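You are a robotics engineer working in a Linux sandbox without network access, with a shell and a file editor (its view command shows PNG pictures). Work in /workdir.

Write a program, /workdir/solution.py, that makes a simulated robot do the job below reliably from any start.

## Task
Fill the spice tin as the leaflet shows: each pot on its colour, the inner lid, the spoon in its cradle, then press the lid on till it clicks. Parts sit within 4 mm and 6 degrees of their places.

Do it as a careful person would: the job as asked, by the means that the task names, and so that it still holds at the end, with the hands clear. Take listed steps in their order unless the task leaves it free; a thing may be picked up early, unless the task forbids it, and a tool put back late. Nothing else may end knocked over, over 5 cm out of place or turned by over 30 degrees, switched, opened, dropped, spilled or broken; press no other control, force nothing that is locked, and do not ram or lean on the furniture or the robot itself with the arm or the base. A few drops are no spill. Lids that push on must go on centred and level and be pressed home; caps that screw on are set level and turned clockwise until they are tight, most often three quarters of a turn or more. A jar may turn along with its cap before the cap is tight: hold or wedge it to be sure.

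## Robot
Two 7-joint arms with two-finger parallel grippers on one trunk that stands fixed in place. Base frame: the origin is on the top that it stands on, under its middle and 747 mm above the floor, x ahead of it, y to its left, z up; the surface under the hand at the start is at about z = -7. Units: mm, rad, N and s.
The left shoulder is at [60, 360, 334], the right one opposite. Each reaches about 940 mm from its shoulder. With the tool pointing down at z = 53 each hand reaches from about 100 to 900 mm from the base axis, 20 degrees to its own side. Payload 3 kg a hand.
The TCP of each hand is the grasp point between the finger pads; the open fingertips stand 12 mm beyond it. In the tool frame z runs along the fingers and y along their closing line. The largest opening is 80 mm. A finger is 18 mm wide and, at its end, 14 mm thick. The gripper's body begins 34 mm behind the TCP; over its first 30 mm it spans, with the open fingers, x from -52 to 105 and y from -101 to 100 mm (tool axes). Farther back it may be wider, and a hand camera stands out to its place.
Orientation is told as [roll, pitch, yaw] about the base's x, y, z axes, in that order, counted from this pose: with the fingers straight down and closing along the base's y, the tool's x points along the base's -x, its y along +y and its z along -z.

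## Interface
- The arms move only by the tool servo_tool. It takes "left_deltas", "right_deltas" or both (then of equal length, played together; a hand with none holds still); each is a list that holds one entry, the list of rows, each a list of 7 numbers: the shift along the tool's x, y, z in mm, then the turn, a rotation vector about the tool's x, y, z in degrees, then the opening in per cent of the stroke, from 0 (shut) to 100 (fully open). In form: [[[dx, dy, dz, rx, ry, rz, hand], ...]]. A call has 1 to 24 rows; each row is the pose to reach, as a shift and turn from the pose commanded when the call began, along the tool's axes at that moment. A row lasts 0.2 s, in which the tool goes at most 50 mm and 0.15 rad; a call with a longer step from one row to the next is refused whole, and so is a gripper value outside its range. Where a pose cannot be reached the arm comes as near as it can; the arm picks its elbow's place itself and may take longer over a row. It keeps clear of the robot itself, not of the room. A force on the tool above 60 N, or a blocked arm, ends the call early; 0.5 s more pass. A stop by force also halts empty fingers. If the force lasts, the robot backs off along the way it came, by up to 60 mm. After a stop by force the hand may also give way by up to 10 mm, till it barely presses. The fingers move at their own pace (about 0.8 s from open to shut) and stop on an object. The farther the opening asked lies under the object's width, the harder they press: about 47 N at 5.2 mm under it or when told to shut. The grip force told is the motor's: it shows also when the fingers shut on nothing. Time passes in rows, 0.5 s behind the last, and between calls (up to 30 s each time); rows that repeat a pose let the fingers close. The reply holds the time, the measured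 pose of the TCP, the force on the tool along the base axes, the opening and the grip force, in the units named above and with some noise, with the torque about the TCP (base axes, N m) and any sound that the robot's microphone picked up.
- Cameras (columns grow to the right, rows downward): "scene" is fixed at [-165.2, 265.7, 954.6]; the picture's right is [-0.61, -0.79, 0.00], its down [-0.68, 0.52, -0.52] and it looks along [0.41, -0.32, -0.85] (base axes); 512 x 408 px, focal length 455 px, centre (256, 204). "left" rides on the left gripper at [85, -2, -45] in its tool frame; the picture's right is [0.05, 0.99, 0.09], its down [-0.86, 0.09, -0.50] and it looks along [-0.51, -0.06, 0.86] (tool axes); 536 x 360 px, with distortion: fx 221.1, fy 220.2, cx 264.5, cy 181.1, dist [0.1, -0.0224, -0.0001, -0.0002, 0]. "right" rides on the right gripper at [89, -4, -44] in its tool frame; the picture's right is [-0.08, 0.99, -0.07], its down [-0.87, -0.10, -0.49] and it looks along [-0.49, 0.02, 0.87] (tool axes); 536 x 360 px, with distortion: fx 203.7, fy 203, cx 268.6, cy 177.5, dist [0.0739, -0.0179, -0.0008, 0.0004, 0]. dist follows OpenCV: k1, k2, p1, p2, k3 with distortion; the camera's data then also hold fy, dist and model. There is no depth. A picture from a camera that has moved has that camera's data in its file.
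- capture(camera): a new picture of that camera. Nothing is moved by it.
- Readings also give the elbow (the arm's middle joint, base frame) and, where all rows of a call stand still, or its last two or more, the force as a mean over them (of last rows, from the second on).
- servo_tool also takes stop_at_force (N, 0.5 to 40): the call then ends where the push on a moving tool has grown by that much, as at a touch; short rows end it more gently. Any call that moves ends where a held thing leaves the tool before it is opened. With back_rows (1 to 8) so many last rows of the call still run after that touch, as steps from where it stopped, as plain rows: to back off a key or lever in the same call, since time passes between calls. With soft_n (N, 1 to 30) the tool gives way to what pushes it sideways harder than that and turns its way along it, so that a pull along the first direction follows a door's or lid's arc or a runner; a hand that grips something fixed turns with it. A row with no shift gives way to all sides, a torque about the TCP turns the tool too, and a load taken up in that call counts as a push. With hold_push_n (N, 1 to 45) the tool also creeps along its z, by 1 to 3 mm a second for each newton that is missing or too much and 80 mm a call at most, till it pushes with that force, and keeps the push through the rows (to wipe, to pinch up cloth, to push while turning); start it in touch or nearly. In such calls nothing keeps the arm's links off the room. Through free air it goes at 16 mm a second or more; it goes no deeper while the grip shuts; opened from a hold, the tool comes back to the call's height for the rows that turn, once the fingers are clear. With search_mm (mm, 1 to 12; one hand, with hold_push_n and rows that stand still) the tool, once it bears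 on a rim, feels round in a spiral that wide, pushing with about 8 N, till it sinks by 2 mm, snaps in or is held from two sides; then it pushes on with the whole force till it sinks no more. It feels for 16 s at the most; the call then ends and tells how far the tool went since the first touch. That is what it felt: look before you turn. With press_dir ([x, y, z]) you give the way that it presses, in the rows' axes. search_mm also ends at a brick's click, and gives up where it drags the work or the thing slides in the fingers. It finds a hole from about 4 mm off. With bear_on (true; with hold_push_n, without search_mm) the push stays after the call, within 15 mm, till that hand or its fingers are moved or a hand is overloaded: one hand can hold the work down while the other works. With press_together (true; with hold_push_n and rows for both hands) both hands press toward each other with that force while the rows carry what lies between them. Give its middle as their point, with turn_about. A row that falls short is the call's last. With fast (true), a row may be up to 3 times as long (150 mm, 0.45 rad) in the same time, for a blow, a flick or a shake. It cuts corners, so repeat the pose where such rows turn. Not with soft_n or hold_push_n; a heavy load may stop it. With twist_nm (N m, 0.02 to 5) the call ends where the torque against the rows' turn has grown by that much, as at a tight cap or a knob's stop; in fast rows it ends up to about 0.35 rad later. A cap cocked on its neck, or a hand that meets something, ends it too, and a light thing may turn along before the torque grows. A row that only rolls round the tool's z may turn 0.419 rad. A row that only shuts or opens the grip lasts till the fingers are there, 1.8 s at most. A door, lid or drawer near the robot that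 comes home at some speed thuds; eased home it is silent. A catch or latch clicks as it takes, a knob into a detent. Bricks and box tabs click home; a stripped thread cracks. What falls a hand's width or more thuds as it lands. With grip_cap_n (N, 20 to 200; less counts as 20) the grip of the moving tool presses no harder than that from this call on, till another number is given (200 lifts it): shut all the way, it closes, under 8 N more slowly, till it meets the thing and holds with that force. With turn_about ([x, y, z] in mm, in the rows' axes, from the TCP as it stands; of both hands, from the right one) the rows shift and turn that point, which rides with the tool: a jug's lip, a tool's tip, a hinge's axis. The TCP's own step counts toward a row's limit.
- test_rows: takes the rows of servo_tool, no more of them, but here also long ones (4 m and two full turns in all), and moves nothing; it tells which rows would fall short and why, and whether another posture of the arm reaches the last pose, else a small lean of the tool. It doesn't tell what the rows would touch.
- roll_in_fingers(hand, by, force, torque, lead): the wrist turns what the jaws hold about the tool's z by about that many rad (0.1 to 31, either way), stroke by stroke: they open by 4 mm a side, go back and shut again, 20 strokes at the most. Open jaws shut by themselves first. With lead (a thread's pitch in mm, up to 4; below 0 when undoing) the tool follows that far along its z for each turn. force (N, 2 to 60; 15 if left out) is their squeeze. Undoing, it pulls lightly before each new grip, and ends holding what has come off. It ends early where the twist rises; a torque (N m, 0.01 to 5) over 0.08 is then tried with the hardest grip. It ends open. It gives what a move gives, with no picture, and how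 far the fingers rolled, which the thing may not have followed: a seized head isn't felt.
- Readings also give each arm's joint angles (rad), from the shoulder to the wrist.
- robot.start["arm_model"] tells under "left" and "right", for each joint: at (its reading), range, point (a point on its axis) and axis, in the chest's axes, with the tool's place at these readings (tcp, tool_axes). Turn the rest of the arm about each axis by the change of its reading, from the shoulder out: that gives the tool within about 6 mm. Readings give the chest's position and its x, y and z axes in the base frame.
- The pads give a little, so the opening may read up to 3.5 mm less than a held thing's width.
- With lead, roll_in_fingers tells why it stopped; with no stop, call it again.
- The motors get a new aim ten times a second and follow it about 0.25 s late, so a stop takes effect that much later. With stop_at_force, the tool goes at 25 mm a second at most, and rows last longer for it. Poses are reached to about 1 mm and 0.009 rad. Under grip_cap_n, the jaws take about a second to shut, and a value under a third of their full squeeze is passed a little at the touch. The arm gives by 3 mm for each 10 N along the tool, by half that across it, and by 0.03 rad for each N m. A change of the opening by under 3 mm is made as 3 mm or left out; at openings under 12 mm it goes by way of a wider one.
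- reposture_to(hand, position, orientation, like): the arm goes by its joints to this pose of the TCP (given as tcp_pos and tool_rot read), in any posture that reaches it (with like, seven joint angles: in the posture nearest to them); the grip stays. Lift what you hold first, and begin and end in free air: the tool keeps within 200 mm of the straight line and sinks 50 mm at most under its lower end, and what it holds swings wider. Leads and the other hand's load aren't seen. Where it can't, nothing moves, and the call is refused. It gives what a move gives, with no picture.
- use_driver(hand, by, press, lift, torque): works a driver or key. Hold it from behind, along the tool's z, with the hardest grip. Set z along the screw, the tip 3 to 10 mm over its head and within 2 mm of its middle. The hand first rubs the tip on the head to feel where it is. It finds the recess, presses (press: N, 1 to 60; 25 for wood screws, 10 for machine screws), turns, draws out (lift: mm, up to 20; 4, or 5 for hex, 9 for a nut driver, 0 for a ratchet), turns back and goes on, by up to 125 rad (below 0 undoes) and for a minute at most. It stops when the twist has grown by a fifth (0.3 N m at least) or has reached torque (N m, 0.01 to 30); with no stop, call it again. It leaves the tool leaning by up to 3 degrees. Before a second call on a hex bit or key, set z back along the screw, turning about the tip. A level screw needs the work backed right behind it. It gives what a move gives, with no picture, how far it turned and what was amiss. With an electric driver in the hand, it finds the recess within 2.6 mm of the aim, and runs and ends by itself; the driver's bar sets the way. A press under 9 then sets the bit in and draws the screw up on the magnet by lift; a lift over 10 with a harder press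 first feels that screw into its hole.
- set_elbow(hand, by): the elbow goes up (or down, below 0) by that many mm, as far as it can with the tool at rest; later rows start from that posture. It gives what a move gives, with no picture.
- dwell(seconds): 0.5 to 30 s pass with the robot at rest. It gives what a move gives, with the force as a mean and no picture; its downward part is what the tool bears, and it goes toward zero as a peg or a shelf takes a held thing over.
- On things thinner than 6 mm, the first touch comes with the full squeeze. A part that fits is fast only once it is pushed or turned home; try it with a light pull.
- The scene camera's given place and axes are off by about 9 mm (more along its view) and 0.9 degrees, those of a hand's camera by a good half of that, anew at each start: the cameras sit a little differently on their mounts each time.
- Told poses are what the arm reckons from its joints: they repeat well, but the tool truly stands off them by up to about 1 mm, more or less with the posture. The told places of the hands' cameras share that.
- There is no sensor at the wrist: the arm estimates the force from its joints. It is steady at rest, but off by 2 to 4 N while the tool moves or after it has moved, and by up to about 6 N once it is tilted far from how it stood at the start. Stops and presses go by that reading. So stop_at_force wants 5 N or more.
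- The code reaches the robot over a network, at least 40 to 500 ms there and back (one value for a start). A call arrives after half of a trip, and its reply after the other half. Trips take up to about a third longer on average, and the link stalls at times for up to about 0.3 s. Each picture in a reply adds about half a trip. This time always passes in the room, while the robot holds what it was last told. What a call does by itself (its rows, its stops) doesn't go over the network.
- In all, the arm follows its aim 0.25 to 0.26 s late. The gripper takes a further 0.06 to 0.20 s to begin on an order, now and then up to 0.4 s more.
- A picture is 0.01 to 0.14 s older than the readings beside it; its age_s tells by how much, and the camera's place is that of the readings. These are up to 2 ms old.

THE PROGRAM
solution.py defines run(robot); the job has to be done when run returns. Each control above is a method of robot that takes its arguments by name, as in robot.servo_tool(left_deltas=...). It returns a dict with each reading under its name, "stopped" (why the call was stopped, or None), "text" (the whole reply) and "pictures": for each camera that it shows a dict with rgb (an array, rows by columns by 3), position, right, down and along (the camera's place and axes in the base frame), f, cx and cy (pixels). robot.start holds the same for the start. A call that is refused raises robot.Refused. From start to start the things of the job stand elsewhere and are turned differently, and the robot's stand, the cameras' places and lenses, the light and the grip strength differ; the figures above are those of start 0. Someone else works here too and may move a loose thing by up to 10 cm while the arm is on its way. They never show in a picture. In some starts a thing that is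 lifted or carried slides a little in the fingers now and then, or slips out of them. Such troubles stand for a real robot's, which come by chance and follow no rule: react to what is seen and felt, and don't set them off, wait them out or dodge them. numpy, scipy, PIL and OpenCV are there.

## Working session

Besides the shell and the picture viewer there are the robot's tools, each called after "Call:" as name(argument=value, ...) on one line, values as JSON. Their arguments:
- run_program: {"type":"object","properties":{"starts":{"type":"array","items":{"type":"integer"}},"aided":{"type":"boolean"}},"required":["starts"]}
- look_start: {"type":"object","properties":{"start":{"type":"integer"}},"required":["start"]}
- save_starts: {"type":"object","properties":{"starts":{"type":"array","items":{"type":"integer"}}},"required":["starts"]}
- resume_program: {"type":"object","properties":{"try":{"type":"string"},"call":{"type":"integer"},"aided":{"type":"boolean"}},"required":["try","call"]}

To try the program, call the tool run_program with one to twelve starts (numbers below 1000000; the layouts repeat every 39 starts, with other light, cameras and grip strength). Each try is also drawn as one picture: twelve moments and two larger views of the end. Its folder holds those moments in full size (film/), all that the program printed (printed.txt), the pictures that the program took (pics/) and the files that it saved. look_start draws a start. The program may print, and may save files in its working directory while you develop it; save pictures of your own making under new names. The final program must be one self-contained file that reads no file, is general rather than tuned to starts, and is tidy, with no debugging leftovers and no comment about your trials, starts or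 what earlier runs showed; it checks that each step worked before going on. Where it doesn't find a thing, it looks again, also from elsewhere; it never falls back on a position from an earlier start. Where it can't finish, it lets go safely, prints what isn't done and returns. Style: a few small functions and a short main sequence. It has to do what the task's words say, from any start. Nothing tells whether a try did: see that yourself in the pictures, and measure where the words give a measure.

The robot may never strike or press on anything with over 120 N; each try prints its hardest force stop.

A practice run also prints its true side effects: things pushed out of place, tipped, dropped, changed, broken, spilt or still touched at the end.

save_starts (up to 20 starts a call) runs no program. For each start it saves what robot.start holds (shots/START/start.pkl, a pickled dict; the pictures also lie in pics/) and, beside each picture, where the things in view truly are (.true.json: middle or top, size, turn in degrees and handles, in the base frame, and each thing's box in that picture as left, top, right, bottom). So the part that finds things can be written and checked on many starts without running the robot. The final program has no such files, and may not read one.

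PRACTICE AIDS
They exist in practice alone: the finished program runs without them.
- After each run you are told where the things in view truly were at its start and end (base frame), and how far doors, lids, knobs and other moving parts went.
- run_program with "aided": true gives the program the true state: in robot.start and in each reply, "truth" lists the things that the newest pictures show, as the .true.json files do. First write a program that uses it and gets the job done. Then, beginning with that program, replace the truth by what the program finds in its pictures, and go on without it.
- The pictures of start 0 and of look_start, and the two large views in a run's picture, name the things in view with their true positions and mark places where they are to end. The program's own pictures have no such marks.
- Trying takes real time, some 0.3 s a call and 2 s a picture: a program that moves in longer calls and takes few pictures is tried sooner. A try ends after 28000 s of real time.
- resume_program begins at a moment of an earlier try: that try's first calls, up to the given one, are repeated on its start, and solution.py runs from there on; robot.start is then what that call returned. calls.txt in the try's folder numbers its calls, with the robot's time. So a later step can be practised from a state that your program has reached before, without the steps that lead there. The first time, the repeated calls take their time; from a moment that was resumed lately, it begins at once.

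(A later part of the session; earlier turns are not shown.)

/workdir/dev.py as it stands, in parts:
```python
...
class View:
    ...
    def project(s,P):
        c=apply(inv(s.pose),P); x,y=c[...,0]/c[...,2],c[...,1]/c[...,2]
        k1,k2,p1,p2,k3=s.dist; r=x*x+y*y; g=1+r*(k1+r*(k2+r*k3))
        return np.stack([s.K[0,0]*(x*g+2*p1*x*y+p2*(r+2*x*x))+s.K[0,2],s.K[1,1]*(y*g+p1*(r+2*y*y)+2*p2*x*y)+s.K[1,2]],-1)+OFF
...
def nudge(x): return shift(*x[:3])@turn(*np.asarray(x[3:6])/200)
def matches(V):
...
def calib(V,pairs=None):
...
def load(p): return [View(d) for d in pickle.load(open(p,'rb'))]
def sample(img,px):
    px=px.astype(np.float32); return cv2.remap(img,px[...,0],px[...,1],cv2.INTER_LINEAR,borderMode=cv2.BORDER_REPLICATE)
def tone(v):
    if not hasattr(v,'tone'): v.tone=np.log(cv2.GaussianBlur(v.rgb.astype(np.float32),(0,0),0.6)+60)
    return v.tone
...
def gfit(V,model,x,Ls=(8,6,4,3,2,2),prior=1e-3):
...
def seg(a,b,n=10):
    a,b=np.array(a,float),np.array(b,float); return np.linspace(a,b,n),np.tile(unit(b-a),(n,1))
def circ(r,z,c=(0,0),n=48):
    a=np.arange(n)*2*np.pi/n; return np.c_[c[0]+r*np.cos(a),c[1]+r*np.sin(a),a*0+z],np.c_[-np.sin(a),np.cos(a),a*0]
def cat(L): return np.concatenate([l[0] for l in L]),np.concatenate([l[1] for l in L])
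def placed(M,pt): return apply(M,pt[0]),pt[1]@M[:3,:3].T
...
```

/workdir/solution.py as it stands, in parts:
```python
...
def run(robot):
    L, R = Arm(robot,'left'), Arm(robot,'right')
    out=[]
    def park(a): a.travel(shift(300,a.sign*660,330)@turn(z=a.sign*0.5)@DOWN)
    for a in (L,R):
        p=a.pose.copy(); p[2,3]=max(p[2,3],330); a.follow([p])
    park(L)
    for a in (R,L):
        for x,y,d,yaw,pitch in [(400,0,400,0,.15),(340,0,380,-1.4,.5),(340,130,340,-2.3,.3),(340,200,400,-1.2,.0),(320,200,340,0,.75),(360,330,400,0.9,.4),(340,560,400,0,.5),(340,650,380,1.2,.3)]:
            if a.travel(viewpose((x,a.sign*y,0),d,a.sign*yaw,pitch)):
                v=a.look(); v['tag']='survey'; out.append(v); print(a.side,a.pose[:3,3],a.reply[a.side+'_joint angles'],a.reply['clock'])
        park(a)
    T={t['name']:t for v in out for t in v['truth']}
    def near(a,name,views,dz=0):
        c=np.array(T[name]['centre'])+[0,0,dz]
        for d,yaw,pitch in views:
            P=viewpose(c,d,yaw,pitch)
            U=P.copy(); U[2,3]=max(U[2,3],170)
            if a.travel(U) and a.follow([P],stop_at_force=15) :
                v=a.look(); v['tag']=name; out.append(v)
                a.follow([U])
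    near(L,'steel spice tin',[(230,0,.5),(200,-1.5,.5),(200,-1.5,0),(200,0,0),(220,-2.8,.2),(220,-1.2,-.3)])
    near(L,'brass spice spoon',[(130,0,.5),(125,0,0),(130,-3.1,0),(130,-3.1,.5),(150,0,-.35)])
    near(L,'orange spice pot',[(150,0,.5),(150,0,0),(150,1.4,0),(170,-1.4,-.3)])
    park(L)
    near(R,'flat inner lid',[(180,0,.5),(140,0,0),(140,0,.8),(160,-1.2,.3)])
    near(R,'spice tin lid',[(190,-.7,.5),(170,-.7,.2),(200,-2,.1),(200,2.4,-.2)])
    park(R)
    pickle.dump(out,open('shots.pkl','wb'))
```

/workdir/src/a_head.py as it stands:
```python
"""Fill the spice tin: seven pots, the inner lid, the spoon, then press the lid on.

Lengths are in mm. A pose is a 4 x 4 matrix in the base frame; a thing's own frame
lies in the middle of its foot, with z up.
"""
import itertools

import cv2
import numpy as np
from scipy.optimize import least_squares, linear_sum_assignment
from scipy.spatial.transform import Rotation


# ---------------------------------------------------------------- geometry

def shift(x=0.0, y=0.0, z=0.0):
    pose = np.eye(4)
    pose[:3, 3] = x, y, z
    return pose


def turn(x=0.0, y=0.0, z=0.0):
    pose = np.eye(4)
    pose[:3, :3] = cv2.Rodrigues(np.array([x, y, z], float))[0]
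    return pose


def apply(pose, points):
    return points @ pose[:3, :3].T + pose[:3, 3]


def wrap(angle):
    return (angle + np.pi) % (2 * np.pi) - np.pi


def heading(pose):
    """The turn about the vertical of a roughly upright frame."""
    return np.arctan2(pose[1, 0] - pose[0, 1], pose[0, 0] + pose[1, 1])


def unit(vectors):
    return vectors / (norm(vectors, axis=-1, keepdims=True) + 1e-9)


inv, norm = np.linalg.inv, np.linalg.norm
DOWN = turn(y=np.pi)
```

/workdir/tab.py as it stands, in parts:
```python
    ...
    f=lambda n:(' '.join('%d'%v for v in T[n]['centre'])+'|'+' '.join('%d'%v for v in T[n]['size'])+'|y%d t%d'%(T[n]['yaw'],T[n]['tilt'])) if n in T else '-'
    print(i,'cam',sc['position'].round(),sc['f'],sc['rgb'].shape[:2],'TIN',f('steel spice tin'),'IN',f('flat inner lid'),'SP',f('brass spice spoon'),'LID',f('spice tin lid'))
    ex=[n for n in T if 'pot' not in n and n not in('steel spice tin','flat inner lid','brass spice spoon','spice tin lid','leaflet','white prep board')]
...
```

View /workdir/tmp/a.png

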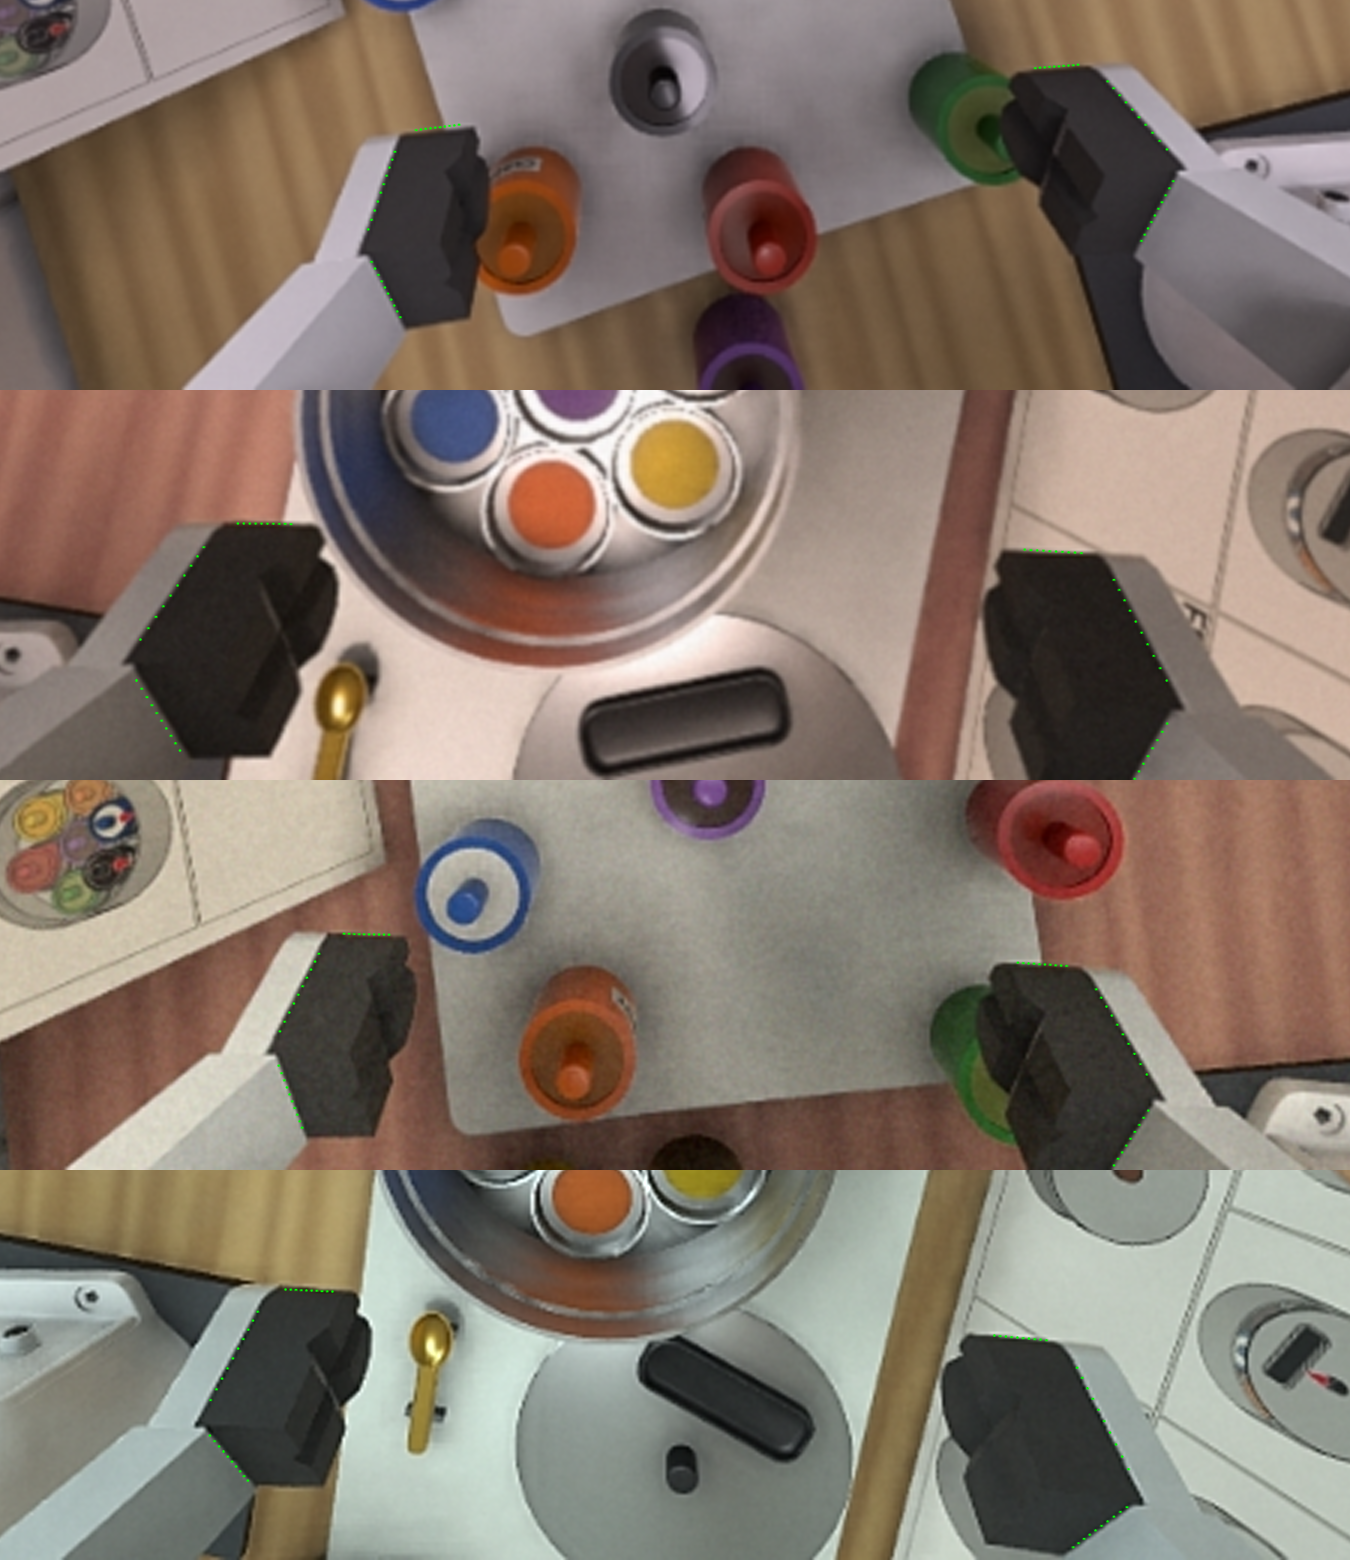

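```bash
cd /workdir && cat >> dev.py <<'E'
def pads(w,yb=9.5,zt=-5.2,zb=10,yt=8.7,x=8.5):
    return cat([s for k in (-1,1) for s in (seg((x,k*(w+yb),-3),(x,k*(w+yb),7)),seg((x,k*(w+1.5),zb),(x,k*(w+7.5),zb)),seg((-6,k*(w+yt),zt),(7,k*(w+yt),zt)))])
def fullcal(A):
    for side in ('left','right'):
        V=[v for v in A if v.side==side]; pairs=matches(V)
        mount=np.mean([inv(v.tool)@v.told for v in V],0)
        C=nudge(calib(V,pairs)[0])
        for it in range(2):
            for v in V: v.pose=v.told@C
            y,sc=gfit(V,lambda x,v:placed(v.tool@shift(*x),pads(v.d['opening']/2)),[0,0,0])
            C=inv(mount)@shift(*-y)@mount@C
            if it: break
            F=lambda x:inv(mount)@shift(8,0,3)@turn(*x/200)@shift(-8,0,-3)@mount@C
            def miss(x):
                o=[];N=F(x)
                for a,b,ra,rb in pairs:
                    P,B=a.told@N,b.told@N; t=unit(B[:3,3]-P[:3,3]); na=np.cross(t,ra@P[:3,:3].T); wb=rb@B[:3,:3].T; nb=np.cross(t,wb)
                    o.append((na*wb).sum(1)/np.sqrt((na*na+nb*nb).sum(1))*a.K[0,0])
                return np.concatenate(o)
            keep=np.abs(miss(np.zeros(3)))<4
            r=least_squares(lambda x:miss(x)[keep],np.zeros(3),loss='cauchy',f_scale=.4); C=F(r.x)
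        for v in V: v.pose=v.told@C
        print(side,C[:3,3],Rotation.from_matrix(C[:3,:3]).as_rotvec()*200,np.median(np.abs(r.fun)))
E
python3 - <<'E'
from dev import *
import glob
for p in sorted(glob.glob('runs/006_*/shots.pkl')):
    A=load(p); fullcal(A)
    T={t['name']:t for v in A for t in v.d['truth']}
    t=T['steel spice tin']; s=t['size'][0]/200
    def discs(x): return placed(shift(*x[:3])@turn(z=x[3]/100),cat([circ(x[5],0,(0,0))]+[circ(x[5],0,(x[4]*np.cos(a),x[4]*np.sin(a))) for a in np.arange(6)*np.pi/3]))
    V=[v for v in A if v.tag=='steel spice tin' or (v.tag=='survey' and norm(v.pose[:2,3]-t['centre'][:2])<150)]
    x,sc=gfit(V,lambda x,v:discs(x),[*t['centre'][:2],t['foot_top_z'][0]+4,np.radians(t['yaw'])*100,60*s,20*s]); print(t,'\n',x,x[4:]/s,sc)
    for v in V:
        y,sc=gfit([v],lambda y,v:discs([*y,*x[4:]]),x[:4],Ls=(3,2,2)); print('   ',v.side,v.tag[:6],y-x[:4],round(sc,2))
    pickle.dump([v.pose for v in A],open(p.replace('shots','poses'),'wb'))
E
```

```text
left [ 2.84 -1.79  7.76] [-1.83 -1.57 -1.49] 0.5660023455157266
right [-6.63  5.73 -2.18] [ 0.21  1.2  -0.85] 0.6023682760889986
{'name': 'steel spice tin', 'centre': [331.0, -82.0, 44.0], 'size': [216.0, 216.0, 80.0], 'yaw': -88.0, 'tilt': 0, 'foot_top_z': [5.0, 84.0]} 
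 [ 331.41  -81.67    9.16 -152.89   68.53   23.36] [63.45 21.63] 0.95216966
    right survey [-0.81 -0.62 -0.64  0.03] 1.0
    right survey [-0.34 -0.72 -0.84 -0.06] 1.0
    right survey [-0.18 -0.34  0.02 -0.14] 1.0
    right survey [-0.67 -0.91  0.21 -0.05] 0.99
    left survey [-0.2   0.07 -0.36  0.05] 1.0
    left survey [-0.3   0.17 -0.64  0.04] 1.0
    left steel  [0.17 0.07 0.04 0.01] 1.0
    left steel  [ 0.03  0.1  -0.04 -0.03] 0.99
    left steel  [0.06 0.08 0.11 0.04] 0.98
    left steel  [ 0.17 -0.01  0.22  0.06] 0.99
    left steel  [ 0.14  0.22 -0.    0.06] 1.0
    left steel  [0.14 0.06 0.18 0.07] 0.85
left [4.83 0.68 1.63] [-0.34  0.83 -0.16] 0.6227707433449965
right [-0.49  1.86 -5.56] [-1.32 -0.1   0.86] 0.7043468873961534
{'name': 'steel spice tin', 'centre': [299.0, -92.0, 46.0], 'size': [204.0, 204.0, 76.0], 'yaw': -91.0, 'tilt': 0, 'foot_top_z': [8.0, 83.0]} 
 [ 299.21  -92.77   12.78 -158.01   64.69   21.94] [63.43 21.51] 0.9699685
    right survey [-0.12  0.46  0.13  0.12] 1.0
    right survey [ 0.18  0.45  0.33 -0.  ] 1.0
    right survey [-0.04  0.41  0.19  0.04] 1.0
    left survey [-0.37 -0.42 -0.04 -0.04] 1.0
    left survey [ 0.14  0.22 -0.23 -0.03] 1.0
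    left steel  [-0.09  0.04 -0.18 -0.01] 1.0
    left steel  [-0.08  0.   -0.31 -0.01] 0.99
    left steel  [ 0.12 -0.05  0.41  0.03] 0.97
    left steel  [-0.04 -0.07  0.02 -0.  ] 0.97
    left steel  [ 0.26 -0.26  0.01 -0.04] 1.0
    left steel  [-0.12  0.37  0.47  0.07] 0.83
left [-1.32 -4.89 12.13] [-1.47  0.35 -0.63] 0.3186665335068235
right [ 1.19 -2.93  9.74] [0.   0.1  0.71] 0.5841450783862752
{'name': 'steel spice tin', 'centre': [331.0, -82.0, 44.0], 'size': [216.0, 216.0, 80.0], 'yaw': -88.0, 'tilt': 0, 'foot_top_z': [5.0, 84.0]} 
 [ 331.07  -82.45    9.66 -153.05   68.39   23.28] [63.32 21.56] 0.93212587
    right survey [ 0.2   0.19 -2.68 -0.04] 0.91
    right survey [ 0.1  -0.14 -2.89 -0.06] 0.93
    right survey [-0.23  0.89 -2.15  0.01] 0.89
    right survey [-0.29  0.42 -1.24  0.03] 0.92
    left survey [-0.08  0.12  0.06 -0.02] 1.0
    left survey [-0.27  0.23 -0.29 -0.01] 1.0
    left steel  [ 0.15 -0.29  0.33  0.04] 1.0
    left steel  [ 0.27 -0.11  0.43 -0.21] 1.0
    left steel  [-0.08  0.06  0.31 -0.  ] 0.98
    left steel  [-0.16 -0.13  0.19 -0.01] 0.98
    left steel  [-0.04  0.21  0.11  0.02] 1.0
    left steel  [-0.1   0.15  0.37  0.07] 0.81
```

```bash
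cd /workdir && cat >> dev.py <<'E'
def loadcal(p):
    A=load(p)
    for v,P in zip(A,pickle.load(open(p.replace('shots','poses'),'rb'))): v.pose=P
    return A,{t['name']:t for v in A for t in v.d['truth']}
def profile(V,Ms,s,rs,zs,vis=None):
    R,Z=np.meshgrid(rs,zs); acc=np.zeros(R.shape); cnt=np.zeros(R.shape)+1e-6
    for v in V:
      for M in Ms:
        for a in np.arange(60)*2*np.pi/60:
            P=apply(M,s*np.stack([R*np.cos(a),R*np.sin(a),Z],-1)); T=M[:3,:3]@[-np.sin(a),np.cos(a),0]
            px=v.project(P); t=unit(v.project(P+.1*T)-px); n=np.stack([-t[...,1],t[...,0]],-1)
            g=norm(sample(tone(v),px+n*.5)-sample(tone(v),px-n*.5),axis=-1); h=norm(sample(tone(v),px+t*.5)-sample(tone(v),px-t*.5),axis=-1)
            ok=(px>2).all(-1)&(px<[533,357]).all(-1)&(unit(apply(inv(v.pose),P))[...,2]>.5)
            acc+=ok*(np.sqrt(g)-np.sqrt(h)); cnt+=ok
    return acc/cnt
def pose5(x): return shift(*x[:3])@turn(x[3]/100,x[4]/100)
E
python3 - <<'E'
from dev import *
import matplotlib; matplotlib.use('Agg'); import matplotlib.pyplot as plt
A,T=loadcal('runs/006_start0/shots.pkl'); s=1.08; z0=4.6
fig,ax=plt.subplots(2,4,figsize=(19,10)); ax=ax.ravel()
def show(i,name,V,Ms,r,z):
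    rs,zs=np.arange(*r,.25),np.arange(*z,.25); ax[i].imshow(profile(V,Ms,s,rs,zs),origin='lower',extent=[rs[0],rs[-1],zs[0],zs[-1]],cmap='turbo'); ax[i].set_title(name); ax[i].minorticks_on()
M=shift(331.4,-81.7,z0)@turn(z=-1.529); V=[v for v in A if v.tag=='steel spice tin']
show(0,'rim',V,[M],(90,108),(52,80))
show(1,'ring',V[:3],[M@shift(*c) for c in [(0,0)]+[(68.5*np.cos(a),68.5*np.sin(a)) for a in np.arange(6)*np.pi/3]],(18,36),(0,20))
V=[v for v in A if v.tag=='orange spice pot']
x,sc=gfit(V,lambda x,v:placed(shift(*x[:2],z0),circ(x[2]*s,x[3]*s)),[469,185,27.3,37]); print('pot',x,sc)
show(2,'pot',V,[shift(*x[:2],z0)],(3,32),(-3,57))
V=[v for v in A if v.tag=='flat inner lid']
x,sc=gfit(V,lambda x,v:placed(shift(*x[:2],z0),circ(x[2]*s,x[3]*s)),[421,-303,96,1]); print('inner',x,sc); Mi=shift(*x[:2],z0)
show(3,'inner knob',V,[Mi],(2,14),(-3,23))
show(4,'inner edge',V,[Mi],(90,102),(-5,8))
V=[v for v in A if v.tag=='spice tin lid']
best=max((gfit(V,lambda x,v:placed(pose5(x),circ(x[5]*s,0,n=100)),[268,-535,zz,7,-2,rr]) for zz in (18,22,26) for rr in (101,104)),key=lambda r:r[1]); print('lid',best)
Ml=pose5(best[0])
show(5,'lid knob',V,[Ml],(5,20),(-6,34))
show(6,'lid edge',V,[Ml],(94,110),(-26,8))
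plt.tight_layout(); plt.savefig('tmp/a.png',dpi=90)
E
```

```text
Traceback (most recent call last):
  File "<stdin>", line 2, in <module>
ModuleNotFoundError: No module named 'matplotlib'
```

View /workdir/tmp/a.png

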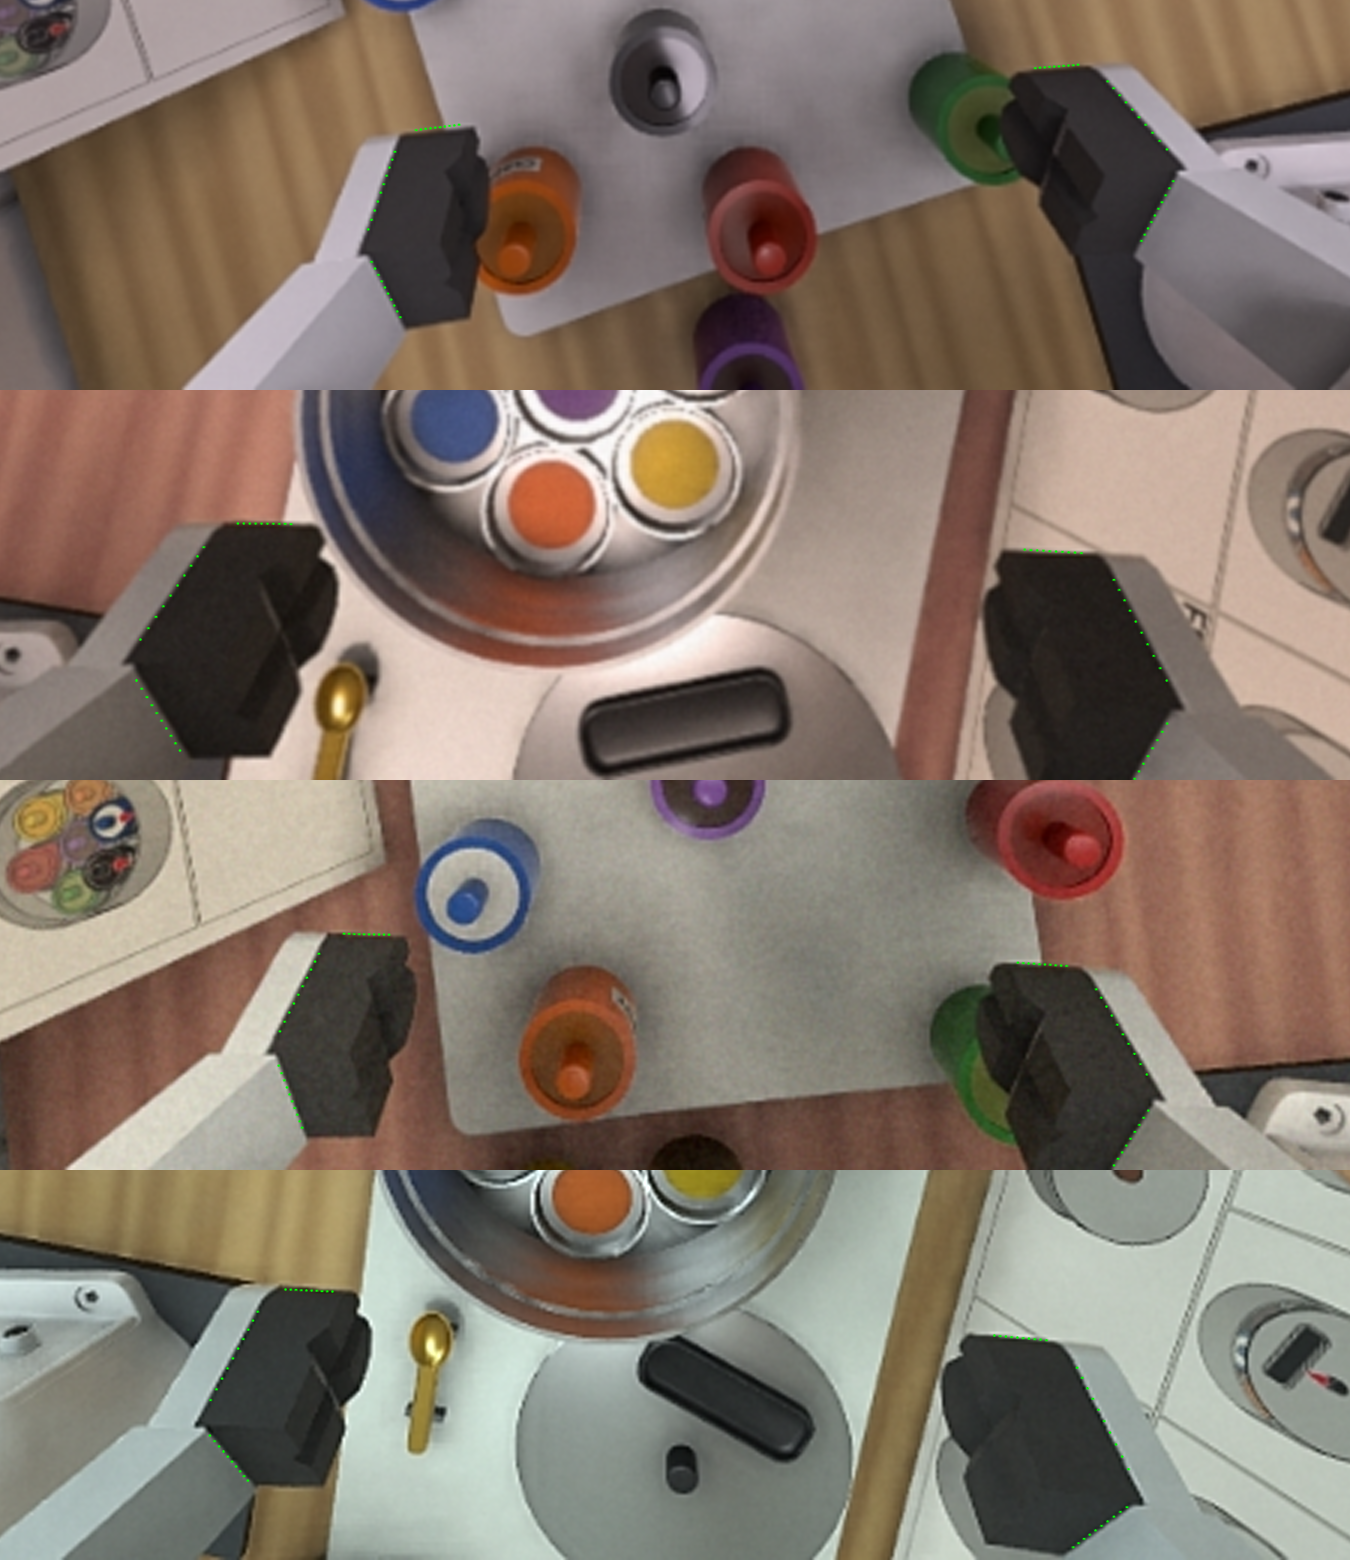

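```bash
cd /workdir && cat >> dev.py <<'E'
def chart(a,xs,ys,name,k=3,H=720):
    if a.ndim==2: a=cv2.applyColorMap(np.uint8(255*np.clip((a-a.min())/(a.max()-a.min()),0,1)),cv2.COLORMAP_TURBO)
    im=cv2.resize(a[::-1],None,fx=k,fy=k,interpolation=cv2.INTER_LINEAR); im=cv2.copyMakeBorder(im,0,30,26,4,cv2.BORDER_CONSTANT,value=(255,255,255)); h=len(ys)*k
    for i,x in enumerate(xs):
        if abs(x%5)<1e-6: cv2.line(im,(26+i*k,h),(26+i*k,h+4),0); 
        if abs(x%(5 if k>2 else 10))<1e-6: cv2.putText(im,'%d'%x,(18+i*k,h+15),0,.35,0); im[:h:4,26+i*k]=255
    for i,y in enumerate(ys):
        if abs(y%5)<1e-6: cv2.putText(im,'%d'%y,(0,h-i*k+3),0,.35,0); im[h-1-i*k,26::4]=255
    cv2.putText(im,name,(26,h+27),0,.4,0)
    return cv2.copyMakeBorder(im,max(0,H+30-im.shape[0]),0,0,0,cv2.BORDER_CONSTANT,value=(255,255,255))
E
python3 - <<'E'
from dev import *
from scipy.ndimage import maximum_filter
A,T=loadcal('runs/006_start0/shots.pkl'); s=1.08; z0=4.6; tiles=[]
def show(i,name,V,Ms,r,z):
    rs,zs=np.arange(*r,.25),np.arange(*z,.25); a=profile(V,Ms,s,rs,zs); tiles.append(chart(a,rs,zs,name))
    pk=np.argwhere((a==maximum_filter(a,7))&(a>.5*a.max())); print(name,[(float(rs[j]),float(zs[i]),round(float(a[i,j]),2)) for i,j in sorted(pk,key=lambda p:-a[p[0],p[1]])[:8]])
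M=shift(331.4,-81.7,z0)@turn(z=-1.529); V=[v for v in A if v.tag=='steel spice tin']
show(0,'rim',V,[M],(90,108),(52,80))
show(1,'ring',V[:3],[M@shift(*c) for c in [(0,0)]+[(68.5*np.cos(a),68.5*np.sin(a)) for a in np.arange(6)*np.pi/3]],(18,36),(0,20))
V=[v for v in A if v.tag=='orange spice pot']
x,sc=gfit(V,lambda x,v:placed(shift(*x[:2],z0),circ(x[2]*s,x[3]*s)),[469,185,27.3,37]); print('pot',x,sc)
show(2,'pot',V,[shift(*x[:2],z0)],(3,32),(-3,57))
V=[v for v in A if v.tag=='flat inner lid']
x,sc=gfit(V,lambda x,v:placed(shift(*x[:2],z0),circ(x[2]*s,x[3]*s)),[421,-303,96,1]); print('inner',x,sc); Mi=shift(*x[:2],z0)
show(3,'inner knob',V,[Mi],(2,14),(-3,23))
show(4,'inner edge',V,[Mi],(90,102),(-5,8))
V=[v for v in A if v.tag=='spice tin lid']
best=max((gfit(V,lambda x,v:placed(pose5(x),circ(x[5]*s,0,n=100)),[268,-535,zz,tx,ty,rr]) for zz in (18,22,26) for rr in (101,104) for tx,ty in ((7,-2),(4,-5),(1,-7))),key=lambda r:r[1]); print('lid',best)
Ml=pose5(best[0])
show(5,'lid knob',V,[Ml],(5,20),(-6,44))
show(6,'lid edge',V,[Ml],(94,110),(-26,24))
cv2.imwrite('tmp/a.png',np.hstack(tiles))
# plan views
def ortho(v,M,xs,ys,z): 
    X,Y=np.meshgrid(xs,ys); px=v.project(apply(M,s*np.stack([X,Y,X*0+z],-1))).astype(np.float32); return np.uint8(255*(cv2.remap(v.rgb,px[...,0],px[...,1],cv2.INTER_CUBIC)[...,::-1]/255)**.6)
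t=[]
xs=np.arange(-55,55,.25); ys=np.arange(-68,-22,.25)
t.append(np.vstack([chart(ortho(v,Mi@turn(z=np.radians(163)),xs,ys,6),xs,ys,'cradle',2,0) for v in A if v.tag=='flat inner lid'][:3]))
ys=np.arange(-23,23,.25)
t.append(np.vstack([chart(ortho(v,shift(260,-284,11.1)@turn(z=np.radians(-87.6)),xs,ys,6),xs,ys,'spoon',2,0) for v in A if v.tag=='brass spice spoon'][:3]))
cv2.imwrite('tmp/b.png',np.vstack([np.hstack(t),cv2.resize(np.hstack([v.rgb[::-1,::-1,::-1] for v in V[1:4]]),(1820,408))]))
E
```

```text
rim [(96.5, 74.0, 0.35), (99.75, 73.75, 0.3), (93.0, 60.0, 0.25), (96.5, 60.25, 0.23)]
ring [(21.5, 4.5, 0.46), (29.75, 13.75, 0.39), (28.5, 3.5, 0.29), (28.0, 13.0, 0.27), (31.75, 14.0, 0.26)]
pot [469.01 186.28  27.43  35.99] 0.94679147
pot [(27.5, 36.0, 0.34), (22.25, 36.5, 0.31), (7.5, 52.5, 0.27), (21.0, 43.5, 0.18)]
inner [ 420.93 -303.13   95.41    2.57] 0.865988
inner knob [(8.75, 16.5, 0.41), (9.25, 6.25, 0.28), (9.25, 8.25, 0.28)]
inner edge [(95.25, 2.75, 0.28)]
lid (array([ 268.21, -535.72,   24.66,    6.56,   -4.52,  103.73]), np.float32(0.88562727))
lid knob [(14.75, 19.5, 0.29), (15.75, 4.75, 0.22)]
lid edge [(103.5, 0.5, 0.31)]
```

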